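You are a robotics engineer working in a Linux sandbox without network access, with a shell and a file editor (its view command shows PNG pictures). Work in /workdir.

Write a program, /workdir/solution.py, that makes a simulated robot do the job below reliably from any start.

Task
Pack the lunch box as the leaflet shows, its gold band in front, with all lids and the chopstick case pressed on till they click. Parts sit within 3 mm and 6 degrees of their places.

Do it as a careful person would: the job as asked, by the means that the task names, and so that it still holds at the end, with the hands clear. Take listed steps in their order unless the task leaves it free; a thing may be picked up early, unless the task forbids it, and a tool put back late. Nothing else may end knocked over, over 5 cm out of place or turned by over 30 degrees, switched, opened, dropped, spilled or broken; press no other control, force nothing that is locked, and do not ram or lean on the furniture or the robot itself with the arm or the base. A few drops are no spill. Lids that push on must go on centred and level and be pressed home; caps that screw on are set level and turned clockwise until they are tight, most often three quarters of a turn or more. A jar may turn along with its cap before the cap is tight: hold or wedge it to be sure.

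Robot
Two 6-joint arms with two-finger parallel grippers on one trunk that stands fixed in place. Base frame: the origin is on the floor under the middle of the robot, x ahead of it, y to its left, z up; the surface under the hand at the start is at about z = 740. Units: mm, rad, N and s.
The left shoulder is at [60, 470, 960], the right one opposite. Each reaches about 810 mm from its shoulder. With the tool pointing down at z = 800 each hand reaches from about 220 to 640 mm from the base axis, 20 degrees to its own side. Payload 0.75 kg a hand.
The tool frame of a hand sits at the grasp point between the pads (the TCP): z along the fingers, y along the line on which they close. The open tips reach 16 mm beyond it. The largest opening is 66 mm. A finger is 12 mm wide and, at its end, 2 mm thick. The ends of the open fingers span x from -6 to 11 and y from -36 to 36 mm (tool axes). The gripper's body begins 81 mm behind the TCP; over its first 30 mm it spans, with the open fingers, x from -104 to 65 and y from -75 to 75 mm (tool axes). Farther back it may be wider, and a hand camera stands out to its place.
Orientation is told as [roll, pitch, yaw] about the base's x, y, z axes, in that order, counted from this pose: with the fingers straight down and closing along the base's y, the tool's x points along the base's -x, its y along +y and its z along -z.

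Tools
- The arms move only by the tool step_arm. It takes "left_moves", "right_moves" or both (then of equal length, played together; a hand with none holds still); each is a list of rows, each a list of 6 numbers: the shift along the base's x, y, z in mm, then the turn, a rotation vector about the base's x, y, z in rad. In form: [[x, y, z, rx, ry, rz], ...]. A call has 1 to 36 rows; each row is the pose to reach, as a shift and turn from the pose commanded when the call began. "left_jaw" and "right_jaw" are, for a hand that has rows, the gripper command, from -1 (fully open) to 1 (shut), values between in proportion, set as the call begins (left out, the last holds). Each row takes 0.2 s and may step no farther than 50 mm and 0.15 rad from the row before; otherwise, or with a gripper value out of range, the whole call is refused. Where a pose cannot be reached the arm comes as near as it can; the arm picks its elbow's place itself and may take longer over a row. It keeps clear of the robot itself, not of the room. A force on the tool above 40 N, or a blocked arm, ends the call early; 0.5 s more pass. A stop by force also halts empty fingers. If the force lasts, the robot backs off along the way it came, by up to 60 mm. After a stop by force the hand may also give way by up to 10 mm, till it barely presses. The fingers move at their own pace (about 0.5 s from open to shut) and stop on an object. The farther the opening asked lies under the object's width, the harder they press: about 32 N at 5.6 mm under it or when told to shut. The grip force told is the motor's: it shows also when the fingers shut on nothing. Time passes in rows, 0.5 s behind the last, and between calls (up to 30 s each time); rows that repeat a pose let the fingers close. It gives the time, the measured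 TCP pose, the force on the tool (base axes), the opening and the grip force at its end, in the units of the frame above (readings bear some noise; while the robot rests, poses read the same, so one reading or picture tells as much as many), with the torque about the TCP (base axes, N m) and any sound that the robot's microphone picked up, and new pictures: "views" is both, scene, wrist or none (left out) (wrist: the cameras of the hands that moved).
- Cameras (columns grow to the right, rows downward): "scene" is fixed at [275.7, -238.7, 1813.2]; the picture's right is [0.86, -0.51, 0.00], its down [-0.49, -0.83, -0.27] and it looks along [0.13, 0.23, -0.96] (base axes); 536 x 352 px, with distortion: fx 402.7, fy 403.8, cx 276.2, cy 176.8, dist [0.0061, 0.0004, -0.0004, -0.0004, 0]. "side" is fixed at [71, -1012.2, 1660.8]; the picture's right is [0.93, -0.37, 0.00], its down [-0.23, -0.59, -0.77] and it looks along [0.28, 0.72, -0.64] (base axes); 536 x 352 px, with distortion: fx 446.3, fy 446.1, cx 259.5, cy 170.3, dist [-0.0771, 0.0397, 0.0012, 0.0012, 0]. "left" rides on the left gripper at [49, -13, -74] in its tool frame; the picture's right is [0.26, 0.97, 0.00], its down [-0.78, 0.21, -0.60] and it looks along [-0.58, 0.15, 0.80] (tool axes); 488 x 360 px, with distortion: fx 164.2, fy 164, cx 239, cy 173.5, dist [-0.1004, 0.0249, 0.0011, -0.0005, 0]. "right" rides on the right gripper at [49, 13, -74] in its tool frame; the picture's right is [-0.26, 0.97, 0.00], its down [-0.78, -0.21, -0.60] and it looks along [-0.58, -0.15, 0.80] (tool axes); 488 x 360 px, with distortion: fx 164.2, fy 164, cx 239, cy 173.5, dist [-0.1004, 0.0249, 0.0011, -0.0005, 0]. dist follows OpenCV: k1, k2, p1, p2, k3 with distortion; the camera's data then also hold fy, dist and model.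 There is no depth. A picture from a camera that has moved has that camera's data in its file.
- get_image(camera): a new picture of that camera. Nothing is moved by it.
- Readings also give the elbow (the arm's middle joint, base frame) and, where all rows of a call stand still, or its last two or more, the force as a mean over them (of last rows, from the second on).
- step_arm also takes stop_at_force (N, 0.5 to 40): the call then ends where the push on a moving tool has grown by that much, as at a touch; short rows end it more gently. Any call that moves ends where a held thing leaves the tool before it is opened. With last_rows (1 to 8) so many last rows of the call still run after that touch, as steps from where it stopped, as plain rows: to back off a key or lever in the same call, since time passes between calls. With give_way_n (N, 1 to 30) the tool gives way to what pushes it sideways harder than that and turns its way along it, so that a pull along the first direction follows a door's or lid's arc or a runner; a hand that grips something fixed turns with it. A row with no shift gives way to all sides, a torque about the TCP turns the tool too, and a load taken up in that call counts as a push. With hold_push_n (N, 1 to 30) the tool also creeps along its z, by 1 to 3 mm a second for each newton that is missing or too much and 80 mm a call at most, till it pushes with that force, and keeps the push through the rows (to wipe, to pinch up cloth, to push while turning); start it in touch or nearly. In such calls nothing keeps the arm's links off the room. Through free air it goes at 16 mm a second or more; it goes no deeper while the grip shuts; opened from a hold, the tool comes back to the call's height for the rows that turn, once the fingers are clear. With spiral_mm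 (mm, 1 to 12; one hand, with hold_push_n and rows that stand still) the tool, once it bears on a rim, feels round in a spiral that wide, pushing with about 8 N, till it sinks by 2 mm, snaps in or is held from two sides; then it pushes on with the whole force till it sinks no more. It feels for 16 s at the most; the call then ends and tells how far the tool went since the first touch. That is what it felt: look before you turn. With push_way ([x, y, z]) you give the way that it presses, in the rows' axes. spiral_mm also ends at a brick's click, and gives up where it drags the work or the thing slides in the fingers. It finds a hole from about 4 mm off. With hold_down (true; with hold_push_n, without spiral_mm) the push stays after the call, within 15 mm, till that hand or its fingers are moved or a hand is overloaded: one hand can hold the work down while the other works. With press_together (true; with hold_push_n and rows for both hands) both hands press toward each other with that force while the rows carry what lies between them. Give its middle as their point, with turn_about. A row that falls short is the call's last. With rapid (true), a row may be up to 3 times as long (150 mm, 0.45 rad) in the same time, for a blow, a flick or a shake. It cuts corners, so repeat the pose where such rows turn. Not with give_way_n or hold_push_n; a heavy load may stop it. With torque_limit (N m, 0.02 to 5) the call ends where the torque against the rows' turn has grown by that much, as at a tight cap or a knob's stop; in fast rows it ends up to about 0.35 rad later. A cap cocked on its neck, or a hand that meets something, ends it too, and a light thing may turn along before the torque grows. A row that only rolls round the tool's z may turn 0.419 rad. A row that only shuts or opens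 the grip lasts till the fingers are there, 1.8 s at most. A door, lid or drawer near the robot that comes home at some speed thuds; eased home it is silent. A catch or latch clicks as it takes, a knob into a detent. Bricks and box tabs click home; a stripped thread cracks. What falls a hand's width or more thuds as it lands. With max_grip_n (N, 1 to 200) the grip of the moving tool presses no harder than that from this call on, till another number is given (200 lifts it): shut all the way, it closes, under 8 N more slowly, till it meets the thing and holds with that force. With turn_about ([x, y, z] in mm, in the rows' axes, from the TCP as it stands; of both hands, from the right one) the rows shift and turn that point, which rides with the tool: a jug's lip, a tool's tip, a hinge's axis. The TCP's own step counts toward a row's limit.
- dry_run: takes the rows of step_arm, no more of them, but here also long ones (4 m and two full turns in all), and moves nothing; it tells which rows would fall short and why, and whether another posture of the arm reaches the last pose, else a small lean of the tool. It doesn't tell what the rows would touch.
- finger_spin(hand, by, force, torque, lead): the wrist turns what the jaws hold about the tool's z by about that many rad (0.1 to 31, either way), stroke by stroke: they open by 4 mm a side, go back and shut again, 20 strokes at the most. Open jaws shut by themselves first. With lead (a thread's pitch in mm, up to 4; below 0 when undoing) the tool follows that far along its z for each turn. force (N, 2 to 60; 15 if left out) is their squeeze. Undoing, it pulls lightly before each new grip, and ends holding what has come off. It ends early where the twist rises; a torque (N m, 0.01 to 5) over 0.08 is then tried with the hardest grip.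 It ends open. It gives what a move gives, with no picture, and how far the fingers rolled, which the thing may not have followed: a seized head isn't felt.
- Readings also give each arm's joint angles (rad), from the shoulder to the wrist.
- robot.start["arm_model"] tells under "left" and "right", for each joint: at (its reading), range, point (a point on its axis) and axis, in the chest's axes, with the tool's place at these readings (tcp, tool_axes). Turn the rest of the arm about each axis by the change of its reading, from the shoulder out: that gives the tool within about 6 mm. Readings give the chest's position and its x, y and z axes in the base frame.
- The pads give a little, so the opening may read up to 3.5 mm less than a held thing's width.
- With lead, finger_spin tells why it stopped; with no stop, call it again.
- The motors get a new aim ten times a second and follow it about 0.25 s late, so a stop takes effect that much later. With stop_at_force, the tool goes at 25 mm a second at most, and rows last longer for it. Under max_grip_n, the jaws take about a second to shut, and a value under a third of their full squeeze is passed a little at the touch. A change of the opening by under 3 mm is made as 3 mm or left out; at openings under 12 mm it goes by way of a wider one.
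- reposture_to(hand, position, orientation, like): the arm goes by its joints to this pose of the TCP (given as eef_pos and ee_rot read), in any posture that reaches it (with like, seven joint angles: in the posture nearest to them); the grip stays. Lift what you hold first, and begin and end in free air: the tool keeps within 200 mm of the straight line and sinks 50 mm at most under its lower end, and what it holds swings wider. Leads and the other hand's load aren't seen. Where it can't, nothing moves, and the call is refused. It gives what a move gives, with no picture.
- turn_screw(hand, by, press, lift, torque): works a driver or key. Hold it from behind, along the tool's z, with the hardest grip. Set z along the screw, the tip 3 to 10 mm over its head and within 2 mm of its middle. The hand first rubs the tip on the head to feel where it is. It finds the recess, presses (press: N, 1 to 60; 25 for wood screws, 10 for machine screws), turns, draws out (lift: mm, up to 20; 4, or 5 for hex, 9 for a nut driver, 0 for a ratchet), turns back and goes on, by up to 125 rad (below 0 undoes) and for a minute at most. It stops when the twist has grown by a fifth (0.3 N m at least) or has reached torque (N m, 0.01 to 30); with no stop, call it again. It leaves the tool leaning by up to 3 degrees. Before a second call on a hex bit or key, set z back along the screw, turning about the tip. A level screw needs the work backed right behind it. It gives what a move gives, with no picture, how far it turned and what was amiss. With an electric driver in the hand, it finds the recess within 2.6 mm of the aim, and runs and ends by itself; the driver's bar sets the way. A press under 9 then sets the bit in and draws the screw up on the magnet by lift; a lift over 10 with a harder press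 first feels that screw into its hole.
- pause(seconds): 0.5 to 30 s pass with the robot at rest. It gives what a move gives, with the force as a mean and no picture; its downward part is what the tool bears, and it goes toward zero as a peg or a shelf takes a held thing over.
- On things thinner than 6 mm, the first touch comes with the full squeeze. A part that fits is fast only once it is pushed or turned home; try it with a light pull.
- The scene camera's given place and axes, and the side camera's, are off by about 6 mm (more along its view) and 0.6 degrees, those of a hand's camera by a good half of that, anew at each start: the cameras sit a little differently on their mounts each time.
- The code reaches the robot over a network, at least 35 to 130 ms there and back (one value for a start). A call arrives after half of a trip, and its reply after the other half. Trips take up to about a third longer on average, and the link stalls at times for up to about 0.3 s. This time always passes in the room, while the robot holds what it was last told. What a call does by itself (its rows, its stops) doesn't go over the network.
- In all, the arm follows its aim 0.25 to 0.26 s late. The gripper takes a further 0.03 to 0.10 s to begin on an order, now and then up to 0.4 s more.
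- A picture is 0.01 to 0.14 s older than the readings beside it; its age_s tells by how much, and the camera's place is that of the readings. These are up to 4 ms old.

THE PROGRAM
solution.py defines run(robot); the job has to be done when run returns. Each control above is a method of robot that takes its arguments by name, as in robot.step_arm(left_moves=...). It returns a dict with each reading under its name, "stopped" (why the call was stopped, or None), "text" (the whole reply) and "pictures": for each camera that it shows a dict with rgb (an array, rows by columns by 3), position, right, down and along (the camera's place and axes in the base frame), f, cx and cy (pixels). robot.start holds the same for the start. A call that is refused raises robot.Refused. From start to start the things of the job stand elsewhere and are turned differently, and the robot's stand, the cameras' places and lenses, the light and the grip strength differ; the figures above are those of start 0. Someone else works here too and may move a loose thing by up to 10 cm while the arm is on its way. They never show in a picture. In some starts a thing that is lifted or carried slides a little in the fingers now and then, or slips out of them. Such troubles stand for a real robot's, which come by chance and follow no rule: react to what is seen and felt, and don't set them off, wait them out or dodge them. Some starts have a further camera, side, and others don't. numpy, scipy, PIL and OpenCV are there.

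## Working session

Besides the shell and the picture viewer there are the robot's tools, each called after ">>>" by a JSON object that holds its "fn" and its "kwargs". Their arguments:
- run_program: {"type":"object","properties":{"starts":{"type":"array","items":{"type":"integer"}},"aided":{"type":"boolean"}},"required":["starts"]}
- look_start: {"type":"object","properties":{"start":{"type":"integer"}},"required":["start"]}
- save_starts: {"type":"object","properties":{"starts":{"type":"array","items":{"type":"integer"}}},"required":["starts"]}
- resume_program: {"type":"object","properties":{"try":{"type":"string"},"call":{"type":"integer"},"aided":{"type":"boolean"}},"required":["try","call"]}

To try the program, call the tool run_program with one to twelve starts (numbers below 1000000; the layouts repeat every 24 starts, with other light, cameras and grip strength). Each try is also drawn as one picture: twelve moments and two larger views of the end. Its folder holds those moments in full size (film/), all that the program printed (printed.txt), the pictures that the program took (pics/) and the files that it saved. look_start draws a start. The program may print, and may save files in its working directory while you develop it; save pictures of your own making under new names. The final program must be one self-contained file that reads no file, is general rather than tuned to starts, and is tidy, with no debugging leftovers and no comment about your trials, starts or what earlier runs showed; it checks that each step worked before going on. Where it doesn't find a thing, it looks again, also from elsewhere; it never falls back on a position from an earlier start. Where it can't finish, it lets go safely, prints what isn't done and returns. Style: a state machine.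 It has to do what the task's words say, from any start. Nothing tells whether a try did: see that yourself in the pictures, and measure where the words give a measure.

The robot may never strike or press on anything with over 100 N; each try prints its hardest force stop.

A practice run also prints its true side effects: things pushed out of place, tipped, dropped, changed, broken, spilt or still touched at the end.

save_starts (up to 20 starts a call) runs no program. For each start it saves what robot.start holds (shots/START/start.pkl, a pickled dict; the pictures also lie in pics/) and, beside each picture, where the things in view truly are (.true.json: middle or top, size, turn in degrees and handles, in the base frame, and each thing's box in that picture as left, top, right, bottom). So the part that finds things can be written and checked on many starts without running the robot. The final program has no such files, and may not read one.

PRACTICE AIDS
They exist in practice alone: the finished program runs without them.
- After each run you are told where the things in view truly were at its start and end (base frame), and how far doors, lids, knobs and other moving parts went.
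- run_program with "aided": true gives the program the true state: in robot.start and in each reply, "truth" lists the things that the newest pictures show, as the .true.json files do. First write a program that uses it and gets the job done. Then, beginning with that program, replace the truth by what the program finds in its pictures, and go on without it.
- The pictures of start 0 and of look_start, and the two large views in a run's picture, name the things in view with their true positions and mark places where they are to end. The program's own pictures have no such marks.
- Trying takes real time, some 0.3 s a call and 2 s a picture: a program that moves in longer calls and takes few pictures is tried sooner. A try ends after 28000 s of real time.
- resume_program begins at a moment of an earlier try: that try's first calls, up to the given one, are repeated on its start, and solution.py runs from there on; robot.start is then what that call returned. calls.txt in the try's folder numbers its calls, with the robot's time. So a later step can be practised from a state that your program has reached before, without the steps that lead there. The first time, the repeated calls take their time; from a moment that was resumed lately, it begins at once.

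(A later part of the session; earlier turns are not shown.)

```bash
cd /workdir; cat src/h_fallen.py; cat src/g_plan.py
```

```text
# ---------------------------------------------------------------- parts that have fallen, and may lie any way up

HAND_OVER = 18.0                                    # the effort of passing a part from hand to hand
BODIES = {LONG_DIVIDER: block(LONG_DIVIDER.size), SHORT_DIVIDER: block(SHORT_DIVIDER.size),
          CROQUETTE: CROQUETTE.corners, CHICKEN: CHICKEN.corners, CUP_LID: lathe((22.7, 0.3), (22.7, 9.7)), BOX_LID: BOX_LID.corners,
          RICE: lathe((21.6, 0), (21.6, 23)), CUP: lathe((17.5, 0), (20.5, 28)),
          CASE: np.vstack([CASE.corners, CASE.corners * [1, 1, -1] + 18 * UP])}


def middle_of(kind):
    return (BODIES[kind].min(0) + BODIES[kind].max(0)) / 2


def rolled(kind, pose, angle):
    """A part's pose, turned about its length."""
    middle, roll = middle_of(kind), turn([angle, 0, 0])
    return compose(pose, (middle - roll @ middle, roll))


def is_nori(view):
    warm, cool = (cv2.GaussianBlur(hue, (0, 0), 0.8) for hue in view.hues())
    return ramp(view.colours().max(0), 0.6, 0.45) * ramp(warm, 0.08, -0.1) * ramp(cool, -0.05, -0.3)


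def body_sights(kind, view):
    """A whole part's silhouette in this view; of a pale one, also the rim of the end that faces the camera."""
    body = BODIES[kind]

    def silhouette(eye):
        return kind.outline(eye) if kind is BOX_LID else hull_outline(body, eye, 2.5 if kind.round else 5.0)

    def flank(eye):
        """The silhouette, but for where it runs along the end that the eye sees."""
        outline = silhouette(eye)
        return outline[abs(outline[:, 0, 2] - np.clip(eye[2], 0, kind.size[2])) > 0.1] if abs(eye[2] - 11) > 30 else outline

    def rim(radius, height):
        """The outline of a circle on the top or on the underside, for an eye on that side."""
        way = 1 if height else -1
        return lambda eye: hull_outline(lathe((radius, height)), eye)[:None if way * (eye[2] - height) > 22 else 0]
    light = np.log(view.colours().mean(0) + 0.25)
    if kind is CUP:
        return [Sight(view, light, silhouette, sense="steps"), Sight(view, light, rim(17.5, 0), sense="steps"),
                Sight(view, rim_light(view), rim(19.9, 28), sense="peaks")]
    if kind is RICE:
        return [Sight(view, is_nori(view), flank), Sight(view, light, rim(20.9, 0)), Sight(view, light, rim(20.9, 23))]
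    return [Sight(view, kind.colour(view) if kind is CUP_LID else kind.edges(view), silhouette)]


def fit_body(kind, sights, pose, across, turned, reaches=(12, 8, 5, 3)):
    spread = np.r_[across * np.ones(3), turned, turned, 1e-3 if kind.round else turned]
    roughness = 0.9 if kind is RICE else max(kind.roughness, 0.5)
    return fit_outline(sights, pose, spread, np.maximum(reaches, 3 * roughness), 0.04, roughness, middle_of(kind))


def tumbles(kind):
    """Turns from which a fit finds every way that a part can lie, but for which end is up."""
    if kind.round:
        rings = [(0.0, [0]), (0.8, range(0, 12, 2)), (1.57, range(6))] + [(np.pi, [0])] * (kind is CUP)
        return [rot_z(step * np.pi / 6) @ rot_y(tilt) for tilt, steps in rings for step in steps]
    rolls = np.arange(4) * np.pi / 4 if kind.slots else (0.0, 0.3, -0.3)
    return [rot_y(pitch) @ turn([roll, 0, 0]) for roll in rolls for pitch in (0.0, 0.22, -0.22)]


def shade(image, view, pose, points):
    return sample(image, view.project(apply(pose, points))).mean()


def shows_top(part, view, pose):
    """Whether the end of a round part that faces this view, as its top would in this pose, is its top."""
    kind, height = part.kind, part.kind.size[2]
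    if kind is CUP:
        return shade(ramp(view.hues()[0], 0.3, 0.5), view, pose, lathe((4, height - 3), (9, height - 3))) > 0.3
    if kind is CUP_LID:
        rings = [shade(view.colours()[1], view, pose, lathe((radius, height))) for radius in np.arange(14.0, 22.6, 0.5)]
        say('  rings', np.round(np.array(rings) / rings[0], 2)) #dbg
        return max(max(rings[i:]) / rings[i] for i in range(len(rings))) < 1.05
    return any(fit_skin(kind, skin, view, pose, False)[0] > max(fit_skin(kind, skin[::-1].copy(), view, pose, False)[0], 0.6)
               for skin in part.skins)


def right_way_up(part, views, pose):
    """A fitted pose, turned over if the views show that its top is on the other side."""
    kind, both = part.kind, (pose, rolled(part.kind, pose, np.pi))
    if kind.slots:
        notch = np.array([[0.0, 0.0, z] for z in np.arange(28.0, 43.0) - 25 * (kind is SHORT_DIVIDER)])
        return min(both, key=lambda pose: sum(shade(redness(view), view, pose, notch) for view in views))
    if not kind.round:
        return max((rolled(kind, pose, step * np.pi / 2) for step in range(4)), key=lambda pose: pose[1][2, 2])
    centre = apply(pose, middle_of(kind))

    def facing(option):
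        view, pose = option
        ray = view.camera[0] - centre
        return pose[1][:, 2] @ ray / length(ray) - length(ray) / 1000
    options = sorted(itertools.product(views, both), key=facing, reverse=True)
    level = flat_pose(*centre - middle_of(kind))
    if kind.edible and not (kind is RICE and abs(pose[1][2, 2]) < 0.9):
        top = max(views, key=lambda view: facing((view, level)))
        if shows_top(part, top, level):
            return level if kind is CHICKEN else max(both, key=lambda pose: pose[1][2, 2])
    for view, pose in options[:3 if kind.edible else 1]:
        if shows_top(part, view, pose):
            return pose
    return rolled(kind, options[0][1], np.pi)


def locate_fallen(scene, part, views, low, high):
    """How well, and in what pose, these views most clearly show a part that may lie any way up."""
    kind, middle = part.kind, middle_of(part.kind)
    others = [other for other in scene.parts if other is not part and other is not scene.lid]
    for view, other in itertools.product(views, others):
        if other.kind.colour is kind.colour:
            view.hide(apply(other.pose, BODIES[other.kind]), view.hidden, margin=1)
    twins = [(other.pose[0], 22.0) for other in others if other.kind is kind]
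    features = {CUP: (whiteness, is_kimchi), RICE: (is_white, is_nori)}.get(kind, (kind.colour,))
    sizes = [(34, 34)] if kind.round else [kind.patch[:2]] + [(kind.size[0], 40)] * kind.slots
    spots = [spot for feature, size, height in itertools.product(features, sizes, (12.0, 35.0, 65.0))
             for _, spot in search(views, feature, size, TABLE + height, low, high, kind.round, twins)[:3]]
    sights = [sight for view in views for sight in body_sights(kind, view)]
    middles = np.array([apply(other.pose, middle_of(other.kind)) for other in others if other.kind.round])

    def worth(fit):
        centre = apply(fit.pose, middle)
        if apply(fit.pose, BODIES[kind])[:, 2].min() < TABLE - 5 or np.linalg.norm(middles - centre, axis=1).min() < 12:
            return 0.0
        return fit.support * fit.count / (fit.count + 25)
    starts = [(point - heading @ tumble @ middle, heading @ tumble) for point, heading in spots for tumble in tumbles(kind)]
    fits = [fit_body(kind, sights, start, 15.0, 0.5) for start in starts]
    if not fits:
        return 0.0, None
    best = max(fits, key=worth)
    steps = np.vstack([np.eye(6), -np.eye(6)]) * [6, 6, 6, 0.2, 0.2, 0.2]
    for pose in (best.pose, rolled(kind, best.pose, np.pi))[:1 + (kind is CUP)]:
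        fits += [fit_body(kind, sights, nudged(pose, step), 8.0, 0.3, (8, 5, 3, 2)) for step in steps]
    best = max(fits, key=worth)
    if kind.round:
        centre = apply(best.pose, middle)
        level = flat_pose(*centre[:2], scene.ground(part, centre))
        for pose in (level, rolled(kind, level, np.pi))[:1 + (kind is CUP)]:
            fit = fit_body(kind, sights, pose, np.array([3.0, 3.0, 0.3]), 1e-3, (5, 3, 2))
            say('  level', round(worth(fit), 2), round(worth(best), 2)) #dbg
            best = fit if worth(fit) > worth(best) - 0.08 else best
    extra['spots'] = spots #dbg
    return worth(best), right_way_up(part, views, best.pose)


def loose_grips(kind, pose):
    """(effort, width, the tool's pose in the part's frame) for each way to hold a part that lies in this pose."""
    pinches = [(side * np.eye(3)[1], kind.pinch[0]) for side in (1, -1)]
    if kind.round:
        pinches = [(rot_z(yaw)[:, 0], kind.pinch[0]) for yaw in np.radians(np.arange(0, 360, 15))]
    if kind.slots or kind in (RICE, CUP_LID):
        pinches += [(side * UP, kind.size[2]) for side in (1, -1)]
    offsets = (20, -20, 40, -40, 60, -60) if kind.slots else (0,)
    found = []
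    for (closing, width), lean, offset in itertools.product(pinches, np.radians(np.arange(-40, 51, 10)), offsets):
        down = -pose[1][2] + (pose[1][2] @ closing) * closing
        if length(down) > 0.7:
            tool = np.array([np.cross(closing, down) / length(down), closing, down / length(down)]).T @ rot_y(lean)
            effort = (np.arccos(np.clip(-pose[1][2] @ tool[:, 2], -1, 1)) / 0.3) ** 2 + (offset / 40) ** 2
            point = middle_of(kind) + [offset, 0, 0]
            found += [(effort + more, width, backed((point - tool @ PAD, tool), back))
                      for back, more in ((0.0, 0.0), (2.5, 0.3), (12.0, -0.5)) if back < 3 or width < 24 and kind is not CASE]
    return sorted(found, key=lambda option: option[0])


def hand_gap(grips, widths):
    """The least distance between two hands with these poses and openings."""
    gaps = []
    for one, other in ((0, 1), (1, 0)):
        points = apply(compose(inverse(grips[one]), grips[other]), hand_points(widths[other]))
        gaps.append(np.maximum([-104, -75, -280] - points, points - [65, 75, -81]).max(1).min() - 8)
    return min(*gaps, cdist(*(apply(grip, hand_points(width)) for grip, width in zip(grips, widths))).min())


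def aside(arm, tool):
    """Where a hand waits before and after it meets the other in this pose."""
    return backed(tool, 70.0)[0] + [0, 70.0 * arm.sign, 0], tool[1]


def plan_meeting(arms, grips):
    """The pose in the air in which the left and the right hand can best have these grips on a part, if any."""
    across = Rotation.align_vectors([[0, 1, 0]], [grips[1][1][:, 2] - grips[0][1][:, 2]])[0].as_matrix()
    best = (10.0, None)
    for yaw, pitch, *point in itertools.product((0, 0.4, -0.4, 0.8, -0.8), np.arange(18) * np.pi / 9,
                                                (400, 480, 560), (0, 90, -90), (950, 1020)):
        pose = np.array(point, float), rot_z(yaw) @ rot_y(pitch) @ across
        tools = [(arm, compose(pose, grip)) for arm, grip in zip(arms, grips)]
        if all(tool[1][2, 2] < 0.2 and arm.margin(tool, np.pi) > best[0] for arm, tool in tools):
            margin = min(arm.margin(stop, np.pi) for arm, tool in tools for stop in (tool, backed(tool, 70.0), aside(arm, tool)))
            best = max(best, (margin, pose), key=lambda option: option[0])
    say('  meeting', round(best[0])) #dbg
    return best[1]


def plan_rescue(arms, part, pose, places, solids):
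    """How to stand a part that lies in this pose at one of these places: with one hand if it can be, else with both.

    Each new try for the same part weighs the grips a little differently.
    """
    kind, chance = part.kind, np.random.default_rng(part.rescues)
    yaws = np.radians(np.arange(0, 360, 30 if kind.round else 180))
    goals = [(0.0, compose(place, flat_pose(0, 0, 0, yaw))) for place in places for yaw in yaws]

    def taking(arm, effort, width, grip):
        effort += easiest(arm, grip, [(0.0, pose)], solids, width, 8.0)[0] + 3 * (part.rescues - 1) * chance.random()
        return Transfer(effort, arm, grip, pose, width=width)

    def putting(arm, width, grip):
        lean = np.arccos(np.clip(-grip[1][2, 2], -1, 1))
        if width != kind.pinch[0] or lean > (0.9 if kind.round else 0.55):
            return Transfer()
        effort, goal = easiest(arm, grip, goals, solids, width, 4.0)
        return Transfer(effort + (lean / (0.3 if kind.round else 0.15)) ** 2, arm, grip, pose, goal, width=width)
    takes = sorted((taking(arm, *option) for option in loose_grips(kind, pose) for arm in arms), key=lambda take: take.effort)
    best = Transfer(HAND_OVER + takes[0].effort)
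    for take in itertools.takewhile(lambda take: take.effort < best.effort, takes):
        put = putting(take.arm, take.width, take.grip)
        best = min(best, replace(put, effort=take.effort + put.effort), key=lambda transfer: transfer.effort)
    if best.arm is not None or best.effort == np.inf:
        return best
    puts = [putting(arm, width, grip) for _, width, grip in loose_grips(kind, flat_pose(0, 0, 0))[:100] for arm in arms]
    pairs = [(take, put) for take in takes[:30] for put in puts if take.arm is not put.arm and take.effort + put.effort < np.inf]
    clear = (pair for pair in sorted(pairs, key=lambda pair: pair[0].effort + pair[1].effort)
             if hand_gap([hand.grip for hand in pair], [min(hand.width + 20, OPEN) for hand in pair]) > 9)
    for take, put in itertools.islice(clear, 40):
        meeting = plan_meeting(arms, [hand.grip for hand in sorted((take, put), key=lambda hand: -hand.arm.sign)])
        if meeting is not None:
            return replace(take, goal=meeting, onward=put)
    return Transfer()
# ---------------------------------------------------------------- planning

PAD = np.array([2.5, 0.0, 12.0])                    # where the pads meet a part, tool axes
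LEANS = np.radians([0, 5, -5, 10, -10, 15, -15, 20, -20, 25, 30, 35])
ASKEW = 12.0                                        # the effort of holding a food otherwise than square
TRAY_SHIFT = 34.0                                   # how far the tray may be drawn aside
HOVER = 75.0                                        # the most that a hand rises straight above a grip


def finger_points():
    rows = [(2.5 + x * (5.5 + 0.33 * d), y * min(2 + 0.4 * d, 27), 16 - d)
            for d in np.r_[0:48:3, 48:90:10] for x in np.linspace(-1, 1, 3 + d // 7) for y in (0, 0.5, 1)]
    return np.array(rows)


FINGER = finger_points()
PALM = np.array([(x, y, -81.0) for x in np.linspace(-104, 65, 12) for y in np.linspace(-75, 75, 11)]
                + [(x, y, -62.0) for x in (35, 50, 65) for y in (-30, -15, 0, 15, 30)])


def hand_points(width):
    """Points on the fingers and on the gripper's body, tool axes."""
    finger = FINGER + [0, width / 2, 0]
    return np.vstack([finger, finger * [1, -1, 1], PALM])


def pinching(point, yaw, lean):
    """The tool's pose with the pads at this point."""
    tool = hand_turn(yaw, lean)
    return np.array(point, float) - tool @ PAD, tool


def grips(kind):
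    """(effort, the tool's pose in the part's frame) for each way to hold a part, the easiest first."""
    offsets = {LONG_DIVIDER: (20, 35, 50, 65, 80, 95), SHORT_DIVIDER: (20, 30, 40, 50, 60)}.get(kind, (0,))
    yaws = (0.0,) if kind in (CUP, CUP_LID) else (0.0, np.pi)
    found = [((lean / 0.2) ** 2 + (offset / 40) ** 2, pinching((side * offset, 0, kind.pinch[1]), yaw, lean))
             for offset in offsets for side in ((1, -1) if offset else (1,)) for yaw in yaws for lean in LEANS]
    if kind.edible:
        found += [(ASKEW + (lean / 0.2) ** 2, pinching((0, 0, kind.pinch[1]), yaw, lean))
                  for yaw in np.radians(np.arange(15, 360, 15)) for lean in (0.0, 0.25)]
    return sorted(found, key=lambda option: option[0])


def alike(kind, pose, tilted):
    """(effort, pose) for the poses in which a part may be taken to lie; tilted ones right themselves in the grip."""
    if kind in (CUP, CUP_LID):
        return [(0.0, (pose[0], rot_z(yaw))) for yaw in np.radians(np.arange(0, 360, 15))]
    if not tilted:
        return [(0.0, compose(pose, flat_pose(0, 0, 0, yaw))) for yaw in ((0,) if kind.round else (0, np.pi))]
    pivot = kind.pinch[1] * UP
    return [((tilt / 0.05) ** 2, compose(pose, (pivot - turn([tilt, 0, 0]) @ pivot, turn([tilt, 0, 0]))))
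            for tilt in np.radians([0, 4, -4, 8, -8, 12, -12, 16, -16, 20, -20])]


def strain(arm, pose):
    """How hard a pose is on the arm, coming from above."""
    margin = min(arm.margin(pose), arm.margin(raised(pose, HOVER)))
    return np.inf if margin < 1 else 20 / (margin + 4) + 0.2 * arm.joints(pose)[5] ** 2


def easiest(arm, grip, poses, solids, width, room):
    """The least effort, and its part pose, with which the hand has this grip on one of the poses.

    The fingers are to have some clearance at this opening, and should have room mm more.
    """
    best, points = (np.inf, None), apply(grip, hand_points(width))
    for effort, pose in sorted(((e + strain(arm, compose(p, grip)), p) for e, p in poses), key=lambda option: option[0]):
        if effort >= best[0]:
            break
        gap = clearance(apply(pose, points), solids)
        effort += 4 * max(0.0, 1 - gap / room) ** 2
        if gap > -1.5 and effort < best[0]:
            best = effort, pose
    return best


@dataclass
class Transfer:
    """How one hand takes a part and where it puts it; grip is the tool's pose in the part's frame."""
    effort: float = np.inf
    arm: Arm = None
    grip: tuple = None
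    start: tuple = None
    goal: tuple = None
    final: bool = False         # whether the goal is the part's place, and not a stop on the way
    base: Part = None           # the part from which the goal is reckoned, if not from the box
    width: float = 0.0          # of the part between the pads
    onward: "Transfer" = None   # of the other hand, if that takes the part over at the goal, in the air


def plan_transfer(arms, kind, start, goal, solids):
    best = Transfer()
    starts, goals = alike(kind, start, True), alike(kind, goal, False)
    for (effort, grip), arm in itertools.product(grips(kind), arms):
        if effort >= best.effort:
            break
        putting, end = easiest(arm, grip, goals, solids, kind.pinch[0], 4.0)
        if effort + putting < best.effort:
            taking, begin = easiest(arm, grip, starts, solids, kind.pinch[0], 8.0)
            if effort + putting + taking < best.effort:
                best = Transfer(effort + putting + taking, arm, grip, begin, end, width=kind.pinch[0])
    return best


def parking(scene, part):
    """Free places to stand a small part for a while: on the box's lid or the tray, and in the box once that is divided."""
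    spots = []
    if part.kind in (CUP, CUP_LID) and not scene.lid.packed:
        spots += [compose(scene.lid.pose, flat_pose(x, y, LID_TOP)) for x in (-86, -29, 29, 86) for y in (-56, 56)]
    if part.kind.edible:
        spots += [compose(scene.tray, flat_pose(x, y, 4.0)) for x in (-68, 0, 68) for y in (-40, 40)]
    if part.kind.round and scene.of(SHORT_DIVIDER)[0].packed:
        spots += [compose(scene.box, other.place) for other in scene.of(RICE, CUP) if other is not part]
    others = [other for other in scene.parts if other not in (part, scene.lid)]
    return [spot for spot in spots if distance(spot, part.pose) > 12
            and all(beyond(spot[0], other.pose, other.kind.size, other.kind.round) > 26 for other in others)]


def plan_route(scene, arms, part, goals):
    """The first transfer on the easiest way to one of the goals: straight there, or by way of a parking place.

    Gives the transfer, and whether it ends at a goal.
    """
    solids = scene.solids(without=[part, part.base] if part.clicked else [part])

    def onward(start):
        return min((plan_transfer(arms, part.kind, start, goal, solids) for goal in goals), key=lambda t: t.effort)
    direct = onward(part.pose)
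    best = direct.effort, direct, True
    for spot in parking(scene, part) if direct.effort > 16 else ():
        first = plan_transfer(arms, part.kind, part.pose, spot, solids)
        if first.effort + 8 < best[0]:
            best = min(best, (first.effort + 8 + onward(spot).effort, first, False), key=lambda option: option[0])
    return best[1:]


def box_room(scene, box):
    """How far the box in this pose keeps from the things that stay where they are."""
    edge = footprint(box, BOX)
    fixed = [(scene.tray, TRAY), (scene.holder, HOLDER)] + [(part.pose, part.kind.size) for part in scene.of(BOX_LID, CASE)]
    return min(min(beyond(edge, pose, size).min(), beyond(footprint(pose, size), box, BOX).min()) for pose, size in fixed)


def plan_station(scene, arms):
    """The effort and the pose in which the box, band in front, is easiest to pack.

    That is near the table's edge, and as near the tray as it can be; it is to do even if the box falls a little short.
    """
    options, home = [(np.inf, None)], scene.box
    for turned in np.radians([0, -6, -12, -18, -24]):
        x = max(scene.edge + BOX[1] / 2 - 6, 298.0) + 25 * abs(turned)
        boxes = (flat_pose(x, y, TABLE, turned - np.pi / 2) for y in np.arange(30.0, -260.0, -3.0))
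        box = next((box for box in boxes if box_room(scene, box) > 14
                    and arms[1].margin(compose(box, pinching((0, 0, 70), 0, 0))) > 20), None)
        if box is not None:
            scene.move_box((box[0] + [3, -5, 0], box[1]))
            walls = scene.solids(without=scene.parts)
            efforts = [plan_transfer(arms, part.kind, part.pose, scene.place_of(part), walls).effort
                       for part in scene.parts[:8]]
            say('station', box[0], np.degrees(turned), np.round(efforts, 1)) #dbg
            options.append((sum(efforts[:2]) + 0.3 * np.minimum(efforts[2:], 20).sum() + (turned / 0.15) ** 2, box))
            scene.move_box(home)
    return min(options, key=lambda option: option[0])


def tray_is_in_the_way(scene, arms):
    """Whether the box would be much easier to pack with the tray drawn aside."""
    effort = plan_station(scene, arms)[0]
    scene.slide_tray(TRAY_SHIFT)
    easier = plan_station(scene, arms)[0] + 15 < effort
    scene.slide_tray(-TRAY_SHIFT)
    return easier


def between(a, b):
    """Poses from a to b, about 10 mm apart at the box's corners."""
    step = difference(b, a)
    count = int((length(step[:3]) + 140 * length(step[3:])) / 10) + 1
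    return [nudged(a, step * (i + 1) / count) for i in range(count)]


def plan_slide(scene, station):
    """The poses through which the box slides to its station, straight or by way of a turning place."""
    def worth(path):
        back = footprint(scene.box, BOX)[:, 0].max() + 4
        room = min(min(box_room(scene, box), 14 + back - footprint(box, BOX)[:, 0].max()) for box in path[1::2] + path[-1:])
        return min(room, 12.0) - 0.05 * len(path)
    paths = [between(scene.box, station)]
    if worth(paths[0]) < 8:
        for dx, dy, share in itertools.product((0, 40, 80), (20, -15, -50), (0.0, 0.5)):
            middle = flat_pose(*station[0] + [dx, dy, 0], yaw_of(scene.box) + share * wrap(yaw_of(station) - yaw_of(scene.box)))
            paths.append(between(scene.box, middle) + between(middle, station))
            paths.append(between(scene.box, middle) + between(middle, (middle[0], station[1]))
                         + between((middle[0], station[1]), station))
    return max(paths, key=worth)


def plan_drag(scene, arms, path):
    """The hand and its grip on a wall that take the box farthest along a path, and how many poses far."""
    best = (np.inf, None, None, 0)
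    solids = scene.solids(walls=False)
    for side, offset, flip, lean, arm in itertools.product(range(4), (-55, -28, 28, 55), (0, np.pi), (0, 0.25, 0.5), arms):
        wall = flat_pose(0, 0, 0, side * np.pi / 2)
        grip = compose(wall, pinching((offset, (BOX[1 - side % 2] - WALL) / 2, BOX[2] - 14), flip, lean))
        tools = [compose(box, grip) for box in [scene.box] + path]
        if strain(arm, tools[0]) < np.inf:
            rolls = np.array([arm.joints(tool)[5] for tool in tools])
            count = len(list(itertools.takewhile(lambda tool: strain(arm, tool) < np.inf, tools[1:])))
            count = min([count] + list(np.flatnonzero(abs(np.diff(rolls)) > 1)))
            effort = 100 * (1 - count / len(path)) + (lean / 0.3) ** 2 + strain(arm, tools[0]) + strain(arm, tools[count])
            effort += np.mean([abs(np.cross(a[0] - b[0], b[1] @ grip[0])[2]) / 150 for a, b in zip(path[1:], path)] or [0])
            if count and effort < best[0] and all(clearance(apply(tool, hand_points(16)), solids) > 3 for tool in tools[:count + 1:3]):
                best = effort, arm, grip, count
    return best[1:]
```

```bash
cd /workdir; sed -n 300,462p src/i_job.py
```

```text
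    def level_tray(self):
        tray = self.scene.tray
        self.touch(self.nearest_first(tray[0])[0], apply(tray, [[-34, 0, 4], [34, 0, 4]]), is_bare)
        return self.shift_tray if tray_is_in_the_way(self.scene, self.arms) else self.choose_station

    def shift_tray(self):
        """Draw the tray a little aside by its rim, and find its foods again."""
        scene = self.scene
        arm = self.nearest_first(scene.tray[0])[0]
        grip = min((pinching((1.5 - TRAY[0] / 2, 0, 10), yaw, 0) for yaw in (np.pi / 2, -np.pi / 2)),
                   key=lambda grip: strain(arm, compose(scene.tray, grip)))
        self.use(arm)
        arm.grip(24)
        travel(arm, raised(compose(scene.tray, grip), 45))
        if self.drag(grip, [scene.tray, compose(scene.tray, flat_pose(-TRAY_SHIFT, 0, 0))]):
            scene.slide_tray(TRAY_SHIFT)
        view = self.look_over(arm, scene.tray[0], 280.0)
        for part in scene.of(CROQUETTE, CHICKEN, RICE):
            if not self.see_part(part, view):
                self.find_part(part)
        scene.place_supports()
        return self.choose_station

    def choose_station(self):
        self.station = plan_station(self.scene, self.arms)[1]
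        if self.station is None:
            raise Failed("there is no room for the box within reach of both hands")
        return self.clear_way

    def clear_way(self):
        """Park the cups and their lids that stand where the box has to go."""
        path = plan_slide(self.scene, self.station)
        self.part = next((part for part in self.scene.of(CUP, CUP_LID) if part.pose[0][2] < TABLE + 2
                          and min(beyond(part.pose[0], box, BOX) for box in path) < 48), None)
        return self.approach if self.part else self.fetch_box

    def fetch_box(self):
        """Slide the box toward its station, held by a wall."""
        scene = self.scene
        self.slides += 1
        path = plan_slide(scene, self.station)
        arm, grip, count = plan_drag(scene, self.arms, path)
        if self.slides > 8 or arm is None:
            raise Failed("the box cannot be brought within reach")
        self.use(arm)
        arm.grip(30)
        before = scene.box
        travel(arm, raised(compose(scene.box, grip), 45))
        if not self.see_box(arm.look()):
            self.find_box()
        if distance(scene.box, before) > 8 or swivel(scene.box, before) > 0.06:
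            arm.grip(OPEN)
            return self.clear_way
        self.use(arm)
        travel(arm, raised(compose(scene.box, grip), 45), height=0.0)
        if self.drag(grip, [scene.box] + path[:count]):
            scene.move_box(path[count - 1])
        self.find_box()
        say('station error', difference(scene.box, self.station)[[0, 1, 5]] * [1, 1, 57]) #dbg
        there = distance(scene.box, self.station) < 4 + 2 * self.slides and swivel(scene.box, self.station) < 0.07
        return self.level_box if there else self.clear_way

    def level_box(self):
        """Touch the floor of the empty box with each hand."""
        scene = self.scene
        for arm in () if scene.parts[0].packed else sorted(self.arms, key=lambda arm: arm is not self.arm):
            spots = apply(scene.box, [[x, y, WALL] for x in (-55, 55) for y in (-30, 30)])
            if not self.touch(arm, spots, lambda view, spot: self.see_box(view)):
                self.find_box()
                if distance(scene.box, self.station) > 20:
                    return self.clear_way
        self.box_ready = True
        return self.next_step

    # ---- states: one part after the other

    def next_step(self):
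        if not self.box_ready:
            return self.clear_way if self.station else self.choose_station
        last, self.part = self.part, next((part for part in self.scene.parts if not part.packed), None)
        if self.part is self.scene.lid and last is not self.part and self.reviews < 3:
            return self.review
        return self.approach if self.part else self.finish

    def review(self):
        """Look into the box once more before it is shut; what no longer sits in its place is packed anew."""
        self.reviews += 1
        self.find_box()
        parts = [part for part in self.scene.parts[:-2] if part.kind is not CUP and part.flaw is None]
        seen = self.see_contents(parts, [self.look_across(arm) for arm in self.nearest_first(self.scene.box[0])])
        for part in parts:
            part.packed = part in seen and self.flaw(part, 2.0 + 0.15 * self.reviews) is None
            say('REVIEW', part.kind.name, compose(inverse(self.scene.place_of(part)), part.pose)[0], part.packed) #dbg
        return self.next_step

    def choose_transfer(self):
        """Plan the next move of the part in work; tells whether there is one."""
        part, scene = self.part, self.scene
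        plan, direct = plan_route(scene, self.arms, part, [scene.place_of(part)] if self.box_ready else parking(scene, part))
        self.plan, self.goal_checked = plan, False
        if plan.arm is None:
            return False
        plan.final = direct and self.box_ready
        if plan.final and self.is_all_but_there():
            plan.base = part
        elif plan.final:
            plan.base = None if part.clicked else part.base
        elif beyond(plan.goal[0], scene.lid.pose, BOX_LID.size) < 0:
            plan.base = scene.lid
        self.lie = compose(inverse(part.pose), plan.start)
        self.seat = compose(inverse(plan.base.pose if plan.base else scene.box), plan.goal)
        say('  short', plan.base is part, distance(plan.start, plan.goal), swivel(plan.start, plan.goal)) #dbg
        say('plan', plan.arm.side, round(plan.effort, 1), apply(plan.grip, PAD), np.round(np.degrees(np.arccos(-plan.grip[1][2, 2]))), plan.final) #dbg
        return True

    def is_all_but_there(self):
        """Whether the part in work needs no more than a small shift, which is then reckoned from the part itself."""
        part, plan = self.part, self.plan
        square = (part.kind.edible or part.kind is CASE) and swivel(plan.start, plan.goal) < 0.15
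        return (square or part.kind is CUP or part.clicked) and distance(plan.start, plan.goal) < 9 and plan.start[1][2, 2] > 0.999

    def approach(self):
        """Plan how to take the part, look over it and its neighbours, and measure it from above that grip."""
        part = self.part
        part.tries += 1
        if part.tries > 12:
            raise Failed(f"the {part.kind.name} does not get to its place")
        if not self.choose_transfer():
            if not self.box_ready or distance(self.scene.box, self.station) < 15:
                raise Failed(f"no hand can bring the {part.kind.name} to its place")
            self.box_ready, self.slides = False, 0
            return self.clear_way
        arm = self.plan.arm
        if not self.scene.is_in_box(part):
            view = self.look_over(arm, part.pose[0], 230.0, back=30.0 + 50.0 * (part.overlooked % 3))
            if not self.see_start(view, 4.0):
                return self.search_part
            if part.kind.round and not self.see_neighbours(view):
                return self.approach
        if part.kind.edible and not part.skins:
            view = self.look_close(arm, part)
            if not self.see_start(view, 2.0):
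                return self.search_part
            part.skins = skin_of(part.kind, view, part.pose),
        self.use(arm)
        travel(arm, self.above(compose(self.start, self.plan.grip), room=20.0))
        return self.take if self.see_start(arm.look(), 3.0 if part.kind.round else 1.5, least=0.45) else self.search_part

    def search_part(self):
        """Look for the part in work, and first for the box if it was last seen in or on that."""
        if beyond(self.part.pose[0], self.scene.box, BOX) < 0:
            self.find_box()
        self.find_part(self.part)
        return self.next_step

    def take(self):
        """Measure the part once more from just above it, grip it and lift it."""
        part, plan, arm = self.part, self.plan, self.arm
        kind, tool = part.kind, compose(self.start, plan.grip)
        solids = self.scene.solids([part, part.base] if part.clicked else [part])
        openings = [min(kind.pinch[0] + more, OPEN) for more in (20, 14, 9, 6)]
        opening = next((w for w in openings if clearance(apply(tool, hand_points(w)), solids) > 3), kind.pinch[0] + 4)
        rise = next(h for h in np.arange(kind.size[2] - kind.pinch[1] + 16, 200, 3)
```

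```bash
cd /workdir; cat src/a_base.py src/b_arm.py
```

```text
"""Pack the lunch box as its leaflet shows.

The hand cameras first calibrate both arms against the box rim and the fingertips.  A state machine then
brings the box within reach of both arms and works through the leaflet, measuring each part just before it
is taken and again after it is put down.  Units are mm, rad and N; a pose is a pair (position, rotation).
"""
import contextlib
import itertools
from dataclasses import dataclass, replace

import cv2
import numpy as np
from scipy.ndimage import map_coordinates
from scipy.optimize import least_squares
from scipy.spatial.distance import cdist
from scipy.spatial.transform import Rotation

TABLE = 740.0
UP = np.array([0.0, 0.0, 1.0])


class Failed(Exception):
    """A step could not be done; the message tells what is left undone."""


class Stopped(Exception):
    """A move was cut short: the hand met something, or lost what it held."""


# ---------------------------------------------------------------- geometry

def turn(vector):
    """Rotation matrix of a rotation vector."""
    return cv2.Rodrigues(np.array(vector, float))[0]


def turn_of(matrix):
    """Rotation vector of a rotation matrix."""
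    return Rotation.from_matrix(matrix).as_rotvec()


def rot_z(angle):
    c, s = np.cos(angle), np.sin(angle)
    return np.array([[c, -s, 0.0], [s, c, 0.0], [0.0, 0.0, 1.0]])


def rot_y(angle):
    c, s = np.cos(angle), np.sin(angle)
    return np.array([[c, 0.0, s], [0.0, 1.0, 0.0], [-s, 0.0, c]])


def wrap(angle, period=2 * np.pi):
    return (angle + period / 2) % period - period / 2


def length(vector):
    return float(np.linalg.norm(vector))


def distance(a, b):
    """How far two poses lie apart, seen from above."""
    return length((a[0] - b[0])[:2])


def flat_pose(x, y, z, yaw=0.0):
    return np.array([x, y, z], float), rot_z(yaw)


def yaw_of(pose):
    return float(np.arctan2(pose[1][1, 0], pose[1][0, 0]))


def swivel(a, b):
    """How far two poses are turned against each other, seen from above."""
    return abs(wrap(yaw_of(a) - yaw_of(b)))


def compose(a, b):
    return a[0] + a[1] @ b[0], a[1] @ b[1]


def inverse(a):
    return -a[1].T @ a[0], a[1].T


def apply(pose, points):
    return pose[0] + np.asarray(points, float) @ pose[1].T


def nudged(pose, step):
    """The pose shifted by step[:3] and turned about its own origin by step[3:], in the outer axes."""
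    return pose[0] + step[:3], turn(step[3:]) @ pose[1]


def difference(a, b):
    """The step that nudges pose b into pose a."""
    return np.r_[a[0] - b[0], turn_of(a[1] @ b[1].T)]


def raised(pose, height):
    return pose[0] + height * UP, pose[1]


def backed(tool, way):
    """A tool pose drawn back along the fingers."""
    return tool[0] - way * tool[1][:, 2], tool[1]


def hand_turn(yaw, lean=0.0):
    """Fingers down with the camera's side toward yaw; lean tips the hand over toward the camera's side."""
    return rot_z(yaw) @ rot_y(lean) @ np.diag([1.0, -1.0, -1.0])


# ---------------------------------------------------------------- the arms

UPPER_ARM = np.array([59.5, 0.0, 300.0])
FOREARM, HAND = 300.0, 200.0
ELBOW_OFFSET = np.arctan2(UPPER_ARM[0], UPPER_ARM[2])
MOST_REACH = 596.0                                  # shoulder to wrist, short of a straight elbow
JOINT_LOW = np.array([-2.9, -1.0, 0.3, -2.9, 0.25, -2.95])
JOINT_HIGH = np.array([2.9, 1.205, 2.6, 2.9, 2.15, 2.95])
OPEN = 66.0
MOST_PUSH = 30.0
TIP = np.array([2.5, 0.0, 16.0])                    # middle between the fingertips, tool axes
HAND_BODY = np.array(list(itertools.product((-104.0, 65.0), (-96.0, 96.0), (-81.0, -150.0))))
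TRUNK_FRONT, TRUNK_TOP = 145.0, 980.0
SWING = np.array([0.014, 0.05, 0.04, 0.025, 0.03, 0.025])       # more than friction holds each joint back


def forward(shoulder, q):
    swing = rot_z(q[0])
    fore = swing @ rot_y(q[1] + q[2])
    tool = fore @ rot_z(q[3]) @ rot_y(q[4]) @ rot_z(q[5])
    return shoulder + swing @ rot_y(q[1]) @ UPPER_ARM + FOREARM * fore[:, 2] + HAND * tool[:, 2], tool


def backward(shoulder, pose):
    """Joint angles (elbow up) for a tool pose."""
    wrist = pose[0] - HAND * pose[1][:, 2] - shoulder
    upper = length(UPPER_ARM)
    bend = np.arccos(np.clip((wrist @ wrist - upper ** 2 - FOREARM ** 2) / (2 * upper * FOREARM), -1, 1))
    swing = np.arctan2(wrist[1], wrist[0])
    lift = (np.arctan2(np.hypot(wrist[0], wrist[1]), wrist[2]) - ELBOW_OFFSET
            - np.arctan2(FOREARM * np.sin(bend), upper + FOREARM * np.cos(bend)))
    m = (rot_z(swing) @ rot_y(lift + bend + ELBOW_OFFSET)).T @ pose[1]
    return np.array([swing, lift, bend + ELBOW_OFFSET, np.arctan2(m[1, 2], m[0, 2]),
                     np.arccos(np.clip(m[2, 2], -1, 1)), np.arctan2(m[2, 1], -m[2, 0])])


class Arm:
    """One arm, moved by true poses: it makes up for its encoders' offsets and for its joints' friction."""

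    def __init__(self, robot, side):
        self.robot, self.side = robot, side
        self.sign = 1 if side == "left" else -1
        self.shoulder = np.array([60.0, 470.0 * self.sign, 960.0])
        self.base = self.shoulder, np.eye(3)        # where the shoulder truly is
        self.offset = np.zeros(6)                   # true joint angles less the read ones
        self.way = np.ones(6)                       # the way that each joint last moved
        self.trim = np.zeros((2, 6))                # learnt lag of each joint, going back and going forth
        self.doubt = np.diag([4.0, 0.006, 0.006]) ** 2      # about the shoulder's height and tilts
        self.tint = np.ones(3)                      # its camera's colour cast
        self.shut = self.clicked = False
        self.read(robot.start)
        self.aim = self.q                           # the readings that the joints were last led to
        self.command = forward(self.shoulder, self.q)
        picture = robot.start["pictures"][side]
        self.mount = compose(inverse(self.command), camera_pose(picture))

    def read(self, reply):
        self.reply = reply
        tool = Rotation.from_euler("xyz", reply[self.side + "_ee_rot"]).as_matrix() @ np.diag([-1.0, 1.0, -1.0])
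        self.q = backward(self.shoulder, (np.array(reply[self.side + "_eef_pos"], float), tool))
        self.width = reply[self.side + "_gripper_width"]
        self.push = reply[self.side + "_force"][2]
        self.clicked |= any(sound in str(reply.get("heard")) for sound in ("snap", "click"))

    @property
    def pose(self):
        return self.pose_at(self.q)

    def pose_at(self, q):
        """Where the tool truly is at these readings."""
        return compose(self.base, forward(0.0, q + self.offset))

    def joints(self, pose):
        """The readings at which the tool truly has this pose."""
        return backward(0.0, compose(inverse(self.base), pose)) - self.offset

    def margin(self, pose, twist=1.5):
        """How well the pose lies within reach with the forearm twisted no further, in about mm; below zero it does not."""
        room = MOST_REACH - length(pose[0] - HAND * pose[1][:, 2] - self.base[0])
        q = self.joints(pose)
        body = apply(forward(self.shoulder, q), HAND_BODY)
        trunk = np.maximum(body[:, 0] - TRUNK_FRONT, body[:, 2] - TRUNK_TOP).min()
        return min(room, trunk, 400 * min((q - JOINT_LOW).min(), (JOINT_HIGH - q).min(), twist - abs(q[3])))

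    def jacobian(self, q, point):
        """Step of a point that rides with the tool, and the tool's turn, for each radian of each joint."""
        def at(angles):
            return compose(self.pose_at(angles), (point, np.eye(3)))
        return np.array([difference(at(q + 1e-4 * e), at(q)) for e in np.eye(6)]).T / 1e-4

    def lag(self, q, way):
        """How far the command has to lead joints that move this way."""
        pose = forward(self.shoulder, q)
        radius = length((pose[0] - HAND * pose[1][:, 2] - self.shoulder)[:2])
        back = np.array([-0.003, -radius * 7e-5, -0.011, -0.0015, -0.0025, -0.0025])
        forth = np.array([0.003, -0.003, -0.002, 0.0015, 0.0025, 0.0025])
        return np.where(way > 0, forth + self.trim[1], back + self.trim[0])

    def send(self, commands, **options):
        """Play commanded joint angles, one row each, split up where a row would be too long."""
        poses, last = [], self.command
        for q in commands:
            pose = forward(self.shoulder, q)
            step = difference(pose, last)
            parts = int(max(length(step[:3]) / 48, length(step[3:]) / 0.14)) + 1
            poses += [nudged(last, step * (i + 1) / parts) for i in range(parts)]
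            last = pose
        while poses:
            count = len(poses) if len(poses) <= 36 else 18
            batch, poses = poses[:count], poses[count:]
            rows = [difference(pose, self.command).tolist() for pose in batch]
            self.command = batch[-1]
            reply = self.robot.step_arm(**{self.side + "_moves": rows}, **options)
            self.read(reply)
            if reply["stopped"]:
                self.command, self.aim = forward(self.shoulder, self.q), self.q
                raise Stopped(reply["stopped"])
            if any("out of reach" in key for key in reply):
                self.restart()

    def restart(self):
        """Make the commanded pose known again, where the arm stands."""
        self.way, self.aim = np.ones(6), self.q
        self.command = forward(self.shoulder, self.q + self.lag(self.q, self.way))
        angles = Rotation.from_matrix(self.command[1] @ np.diag([-1.0, 1.0, -1.0])).as_euler("xyz")
        with contextlib.suppress(self.robot.Refused):
            self.read(self.robot.reposture_to(hand=self.side, position=self.command[0].tolist(),
                                              orientation=angles.tolist(), like=list(self.reply[self.side + "_joint angles"])))

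    def follow(self, goals):
        """Lead the joints through these readings, and rest at the last."""
        command, last = backward(self.shoulder, self.command), self.aim
        commands = []
        for q in goals:
            onward = (q - last) * self.way
            moving = (onward > 0) | (onward < -0.004)
            self.way = np.where(onward < -0.004, -self.way, self.way)
            command = np.where(moving, q + self.lag(q, self.way), command)
            last = np.where(moving, q, last)
            commands.append(command)
        self.aim = last
        self.send(commands + commands[-1:])

    def line(self, start, end, pace):
        """Readings along a straight line, pace mm a row; the wrist's roll goes the way that its joint allows."""
        a, b = self.joints(start), self.joints(end)
        roll = b[5] - a[5]
        step = difference((end[0], end[1] @ rot_z(-roll)), start)
        rows = int(max(length(step[:3]), 280 * length(step[3:]), 200 * abs(roll)) / pace) + 1
        path = []
        for share in np.arange(1, rows + 1) / rows:
            position, tool = nudged(start, step * share)
            path.append(self.joints((position, tool @ rot_z(roll * share))))
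        return path

    def move(self, *poses, pace=30.0):
        """Go through these poses on straight lines, and ease into the last."""
        stops = (self.pose_at(self.aim),) + poses
        path = [self.aim] + [q for a, b in zip(stops, poses) for q in self.line(a, b, pace)]
        self.follow(path[1:-1] + [path[-1] + share * (path[-2] - path[-1]) for share in (0.4, 0.1, 0.0)])

    def swing(self, pose):
        """Go to a pose joint by joint, however far the wrist has to bend for it."""
        start, step = self.aim, self.joints(pose) - self.aim
        rows = int(abs(step).max() / 0.07) + 4
        self.follow([start + step * (1 - np.cos(np.pi * row / rows)) / 2 for row in range(1, rows + 1)])

    def reach(self, pose, point):
        """Go straight to a pose nearby, wherever the fingers point, and make up for falling short."""
        self.move(pose, pace=10)
        self.follow([self.aim + self.joints(pose) - self.q] * 2)
        self.nudge(pose, point, within=0.8, tries=4, axes=pose[1])

    def settle(self, pose, point=TIP, within=0.8, tries=4):
        """Come to a pose with each joint moving as it will on the way down, till a point of the tool is in place."""
        goal = self.joints(pose)
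        down = self.joints(raised(pose, -40)) - goal
        for _ in range(tries):
            self.way, self.aim = np.where(abs(down) > 0.004, np.sign(down), 1.0), goal
            self.send([goal + self.lag(goal, self.way) - share * self.way * SWING
                       for share in (1.0, 0.7, 0.45, 0.3, 0.2, 0.1, 0.0, 0.0)])
            self.trim[(self.way > 0).astype(int), range(6)] += 0.6 * np.clip(goal - self.q, -0.01, 0.01)
            error = apply(self.pose, point) - apply(pose, point)
            if length(error[:2]) < within and abs(error[2]) < 2 * within:
                break

    def wrist_step(self, point, shift, axes=np.eye(3)):
        """The step of the wrist's joints that shifts a point of the tool along x and y and turns it about z."""
        slope = np.kron(np.eye(2), axes.T) @ self.jacobian(self.q, point)
        return np.r_[0, 0, 0, np.linalg.solve(slope[[0, 1, 5], 3:], shift)]

    def nudge(self, pose, point, within=0.6, tries=6, lever=30.0, axes=np.eye(3)):
        """Bring the tool into place across the z of these axes with the wrist alone, whose friction is least.

        What counts is a point of the tool, and what lies as far from it as lever.
        """
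        for attempt in range(tries + 1):
            error = np.r_[(apply(pose, point) - apply(self.pose, point)) @ axes[:, :2], difference(pose, self.pose)[3:] @ axes[:, 2]]
            say('  nudge', error * [1, 1, 100], round(apply(self.pose, point)[2] - apply(pose, point)[2], 1), self.push) #dbg
            step = self.wrist_step(point, error, axes)
            self.aim = np.r_[self.aim[:3], (self.q + step)[3:]]
            if max(length(error[:2]), lever * abs(error[2])) < within or attempt == tries:
                break
            self.send([backward(self.shoulder, self.command) + step * min(0.7, 0.015 / abs(step[:5]).max())] * 2)

    def rock_down(self, depth, point, spot, sway):
        """Go down by depth while the wrist sways a point of the tool to and fro over a spot, by this vector."""
        start, step, middle = self.pose_at(self.aim), self.wrist_step(point, np.r_[sway[:2], 0]), 0.0
        for cycle in range(4):
            self.follow([self.joints(raised(start, -depth * (cycle + share) / 4)) + step * (middle + np.sin(2 * np.pi * share))
                         for share in np.arange(1, 9) / 8])
            say('  rock', round((spot - apply(self.pose, point)) @ sway / 3, 1), round(middle * 3, 1), self.push) #dbg
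            middle += np.clip(0.7 * (spot - apply(self.pose, point)) @ sway / (sway @ sway), -0.7, 0.7)

    def sink(self, depth, force, step=1.5, steady=None):
        """Go straight down, by depth at most, till the push has grown by force or something clicks.

        Once the tool is held up, each joint is led on by its share of an upright push, so that nothing is dragged.
        steady is a point of the tool and a spot; the wrist then steers to keep the one over the other.
        """
        start, free, clicked = self.pose_at(self.aim), self.push, self.clicked
        slope = self.jacobian(self.aim, TIP)[2]
        lead, steer = 0.0, np.zeros(6)
        while self.clicked == clicked and self.push < min(max(free, 1.5) + force, MOST_PUSH) and lead < depth + force:
            sunk = start[0][2] - self.pose[0][2]
            if sunk > depth - step / 2:
                break
            lead += step if self.push < 20 else 1.0
            sunk = min(lead, sunk + step)
            if steady is not None:
                steer += 0.5 * self.wrist_step(steady[0], (steady[1] - apply(self.pose, steady[0])) * [1, 1, 0])
                steer = steer.clip(-0.02, 0.02)
            self.follow([self.joints(raised(start, -sunk)) - (lead - sunk) * slope / (slope @ slope) + steer])
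            say('  sink', round(lead, 1), self.pose[0] - start[0], self.reply[self.side + '_force'], self.width) #dbg
            free = min(free, self.push)

    def level(self, point, gap):
        """Raise and tilt the shoulder's model, given that at this point the fingertips truly lie lower by gap."""
        lever = point - self.base[0]
        slope = np.array([1.0, lever[1], -lever[0]])
        gain = self.doubt @ slope / (slope @ self.doubt @ slope + 0.2)
        self.doubt = self.doubt - np.outer(gain, slope @ self.doubt)
        self.base = nudged(self.base, np.r_[0, 0, -gain * gap, 0])

    def grip(self, width, force=200.0, rows=3):
        """Set the opening, or shut with width 0, and wait for the fingers."""
        jaw = float(np.clip(1 - width / 33.0, -1, 1))
        self.shut = width == 0
        self.send([backward(self.shoulder, self.command)] * rows, max_grip_n=force, **{self.side + "_jaw": jaw})

    def look(self):
        """A picture from this hand, at rest."""
        self.read(self.robot.pause(seconds=0.5))
        return View(self.robot.get_image(camera=self.side)["pictures"][self.side], self)
```

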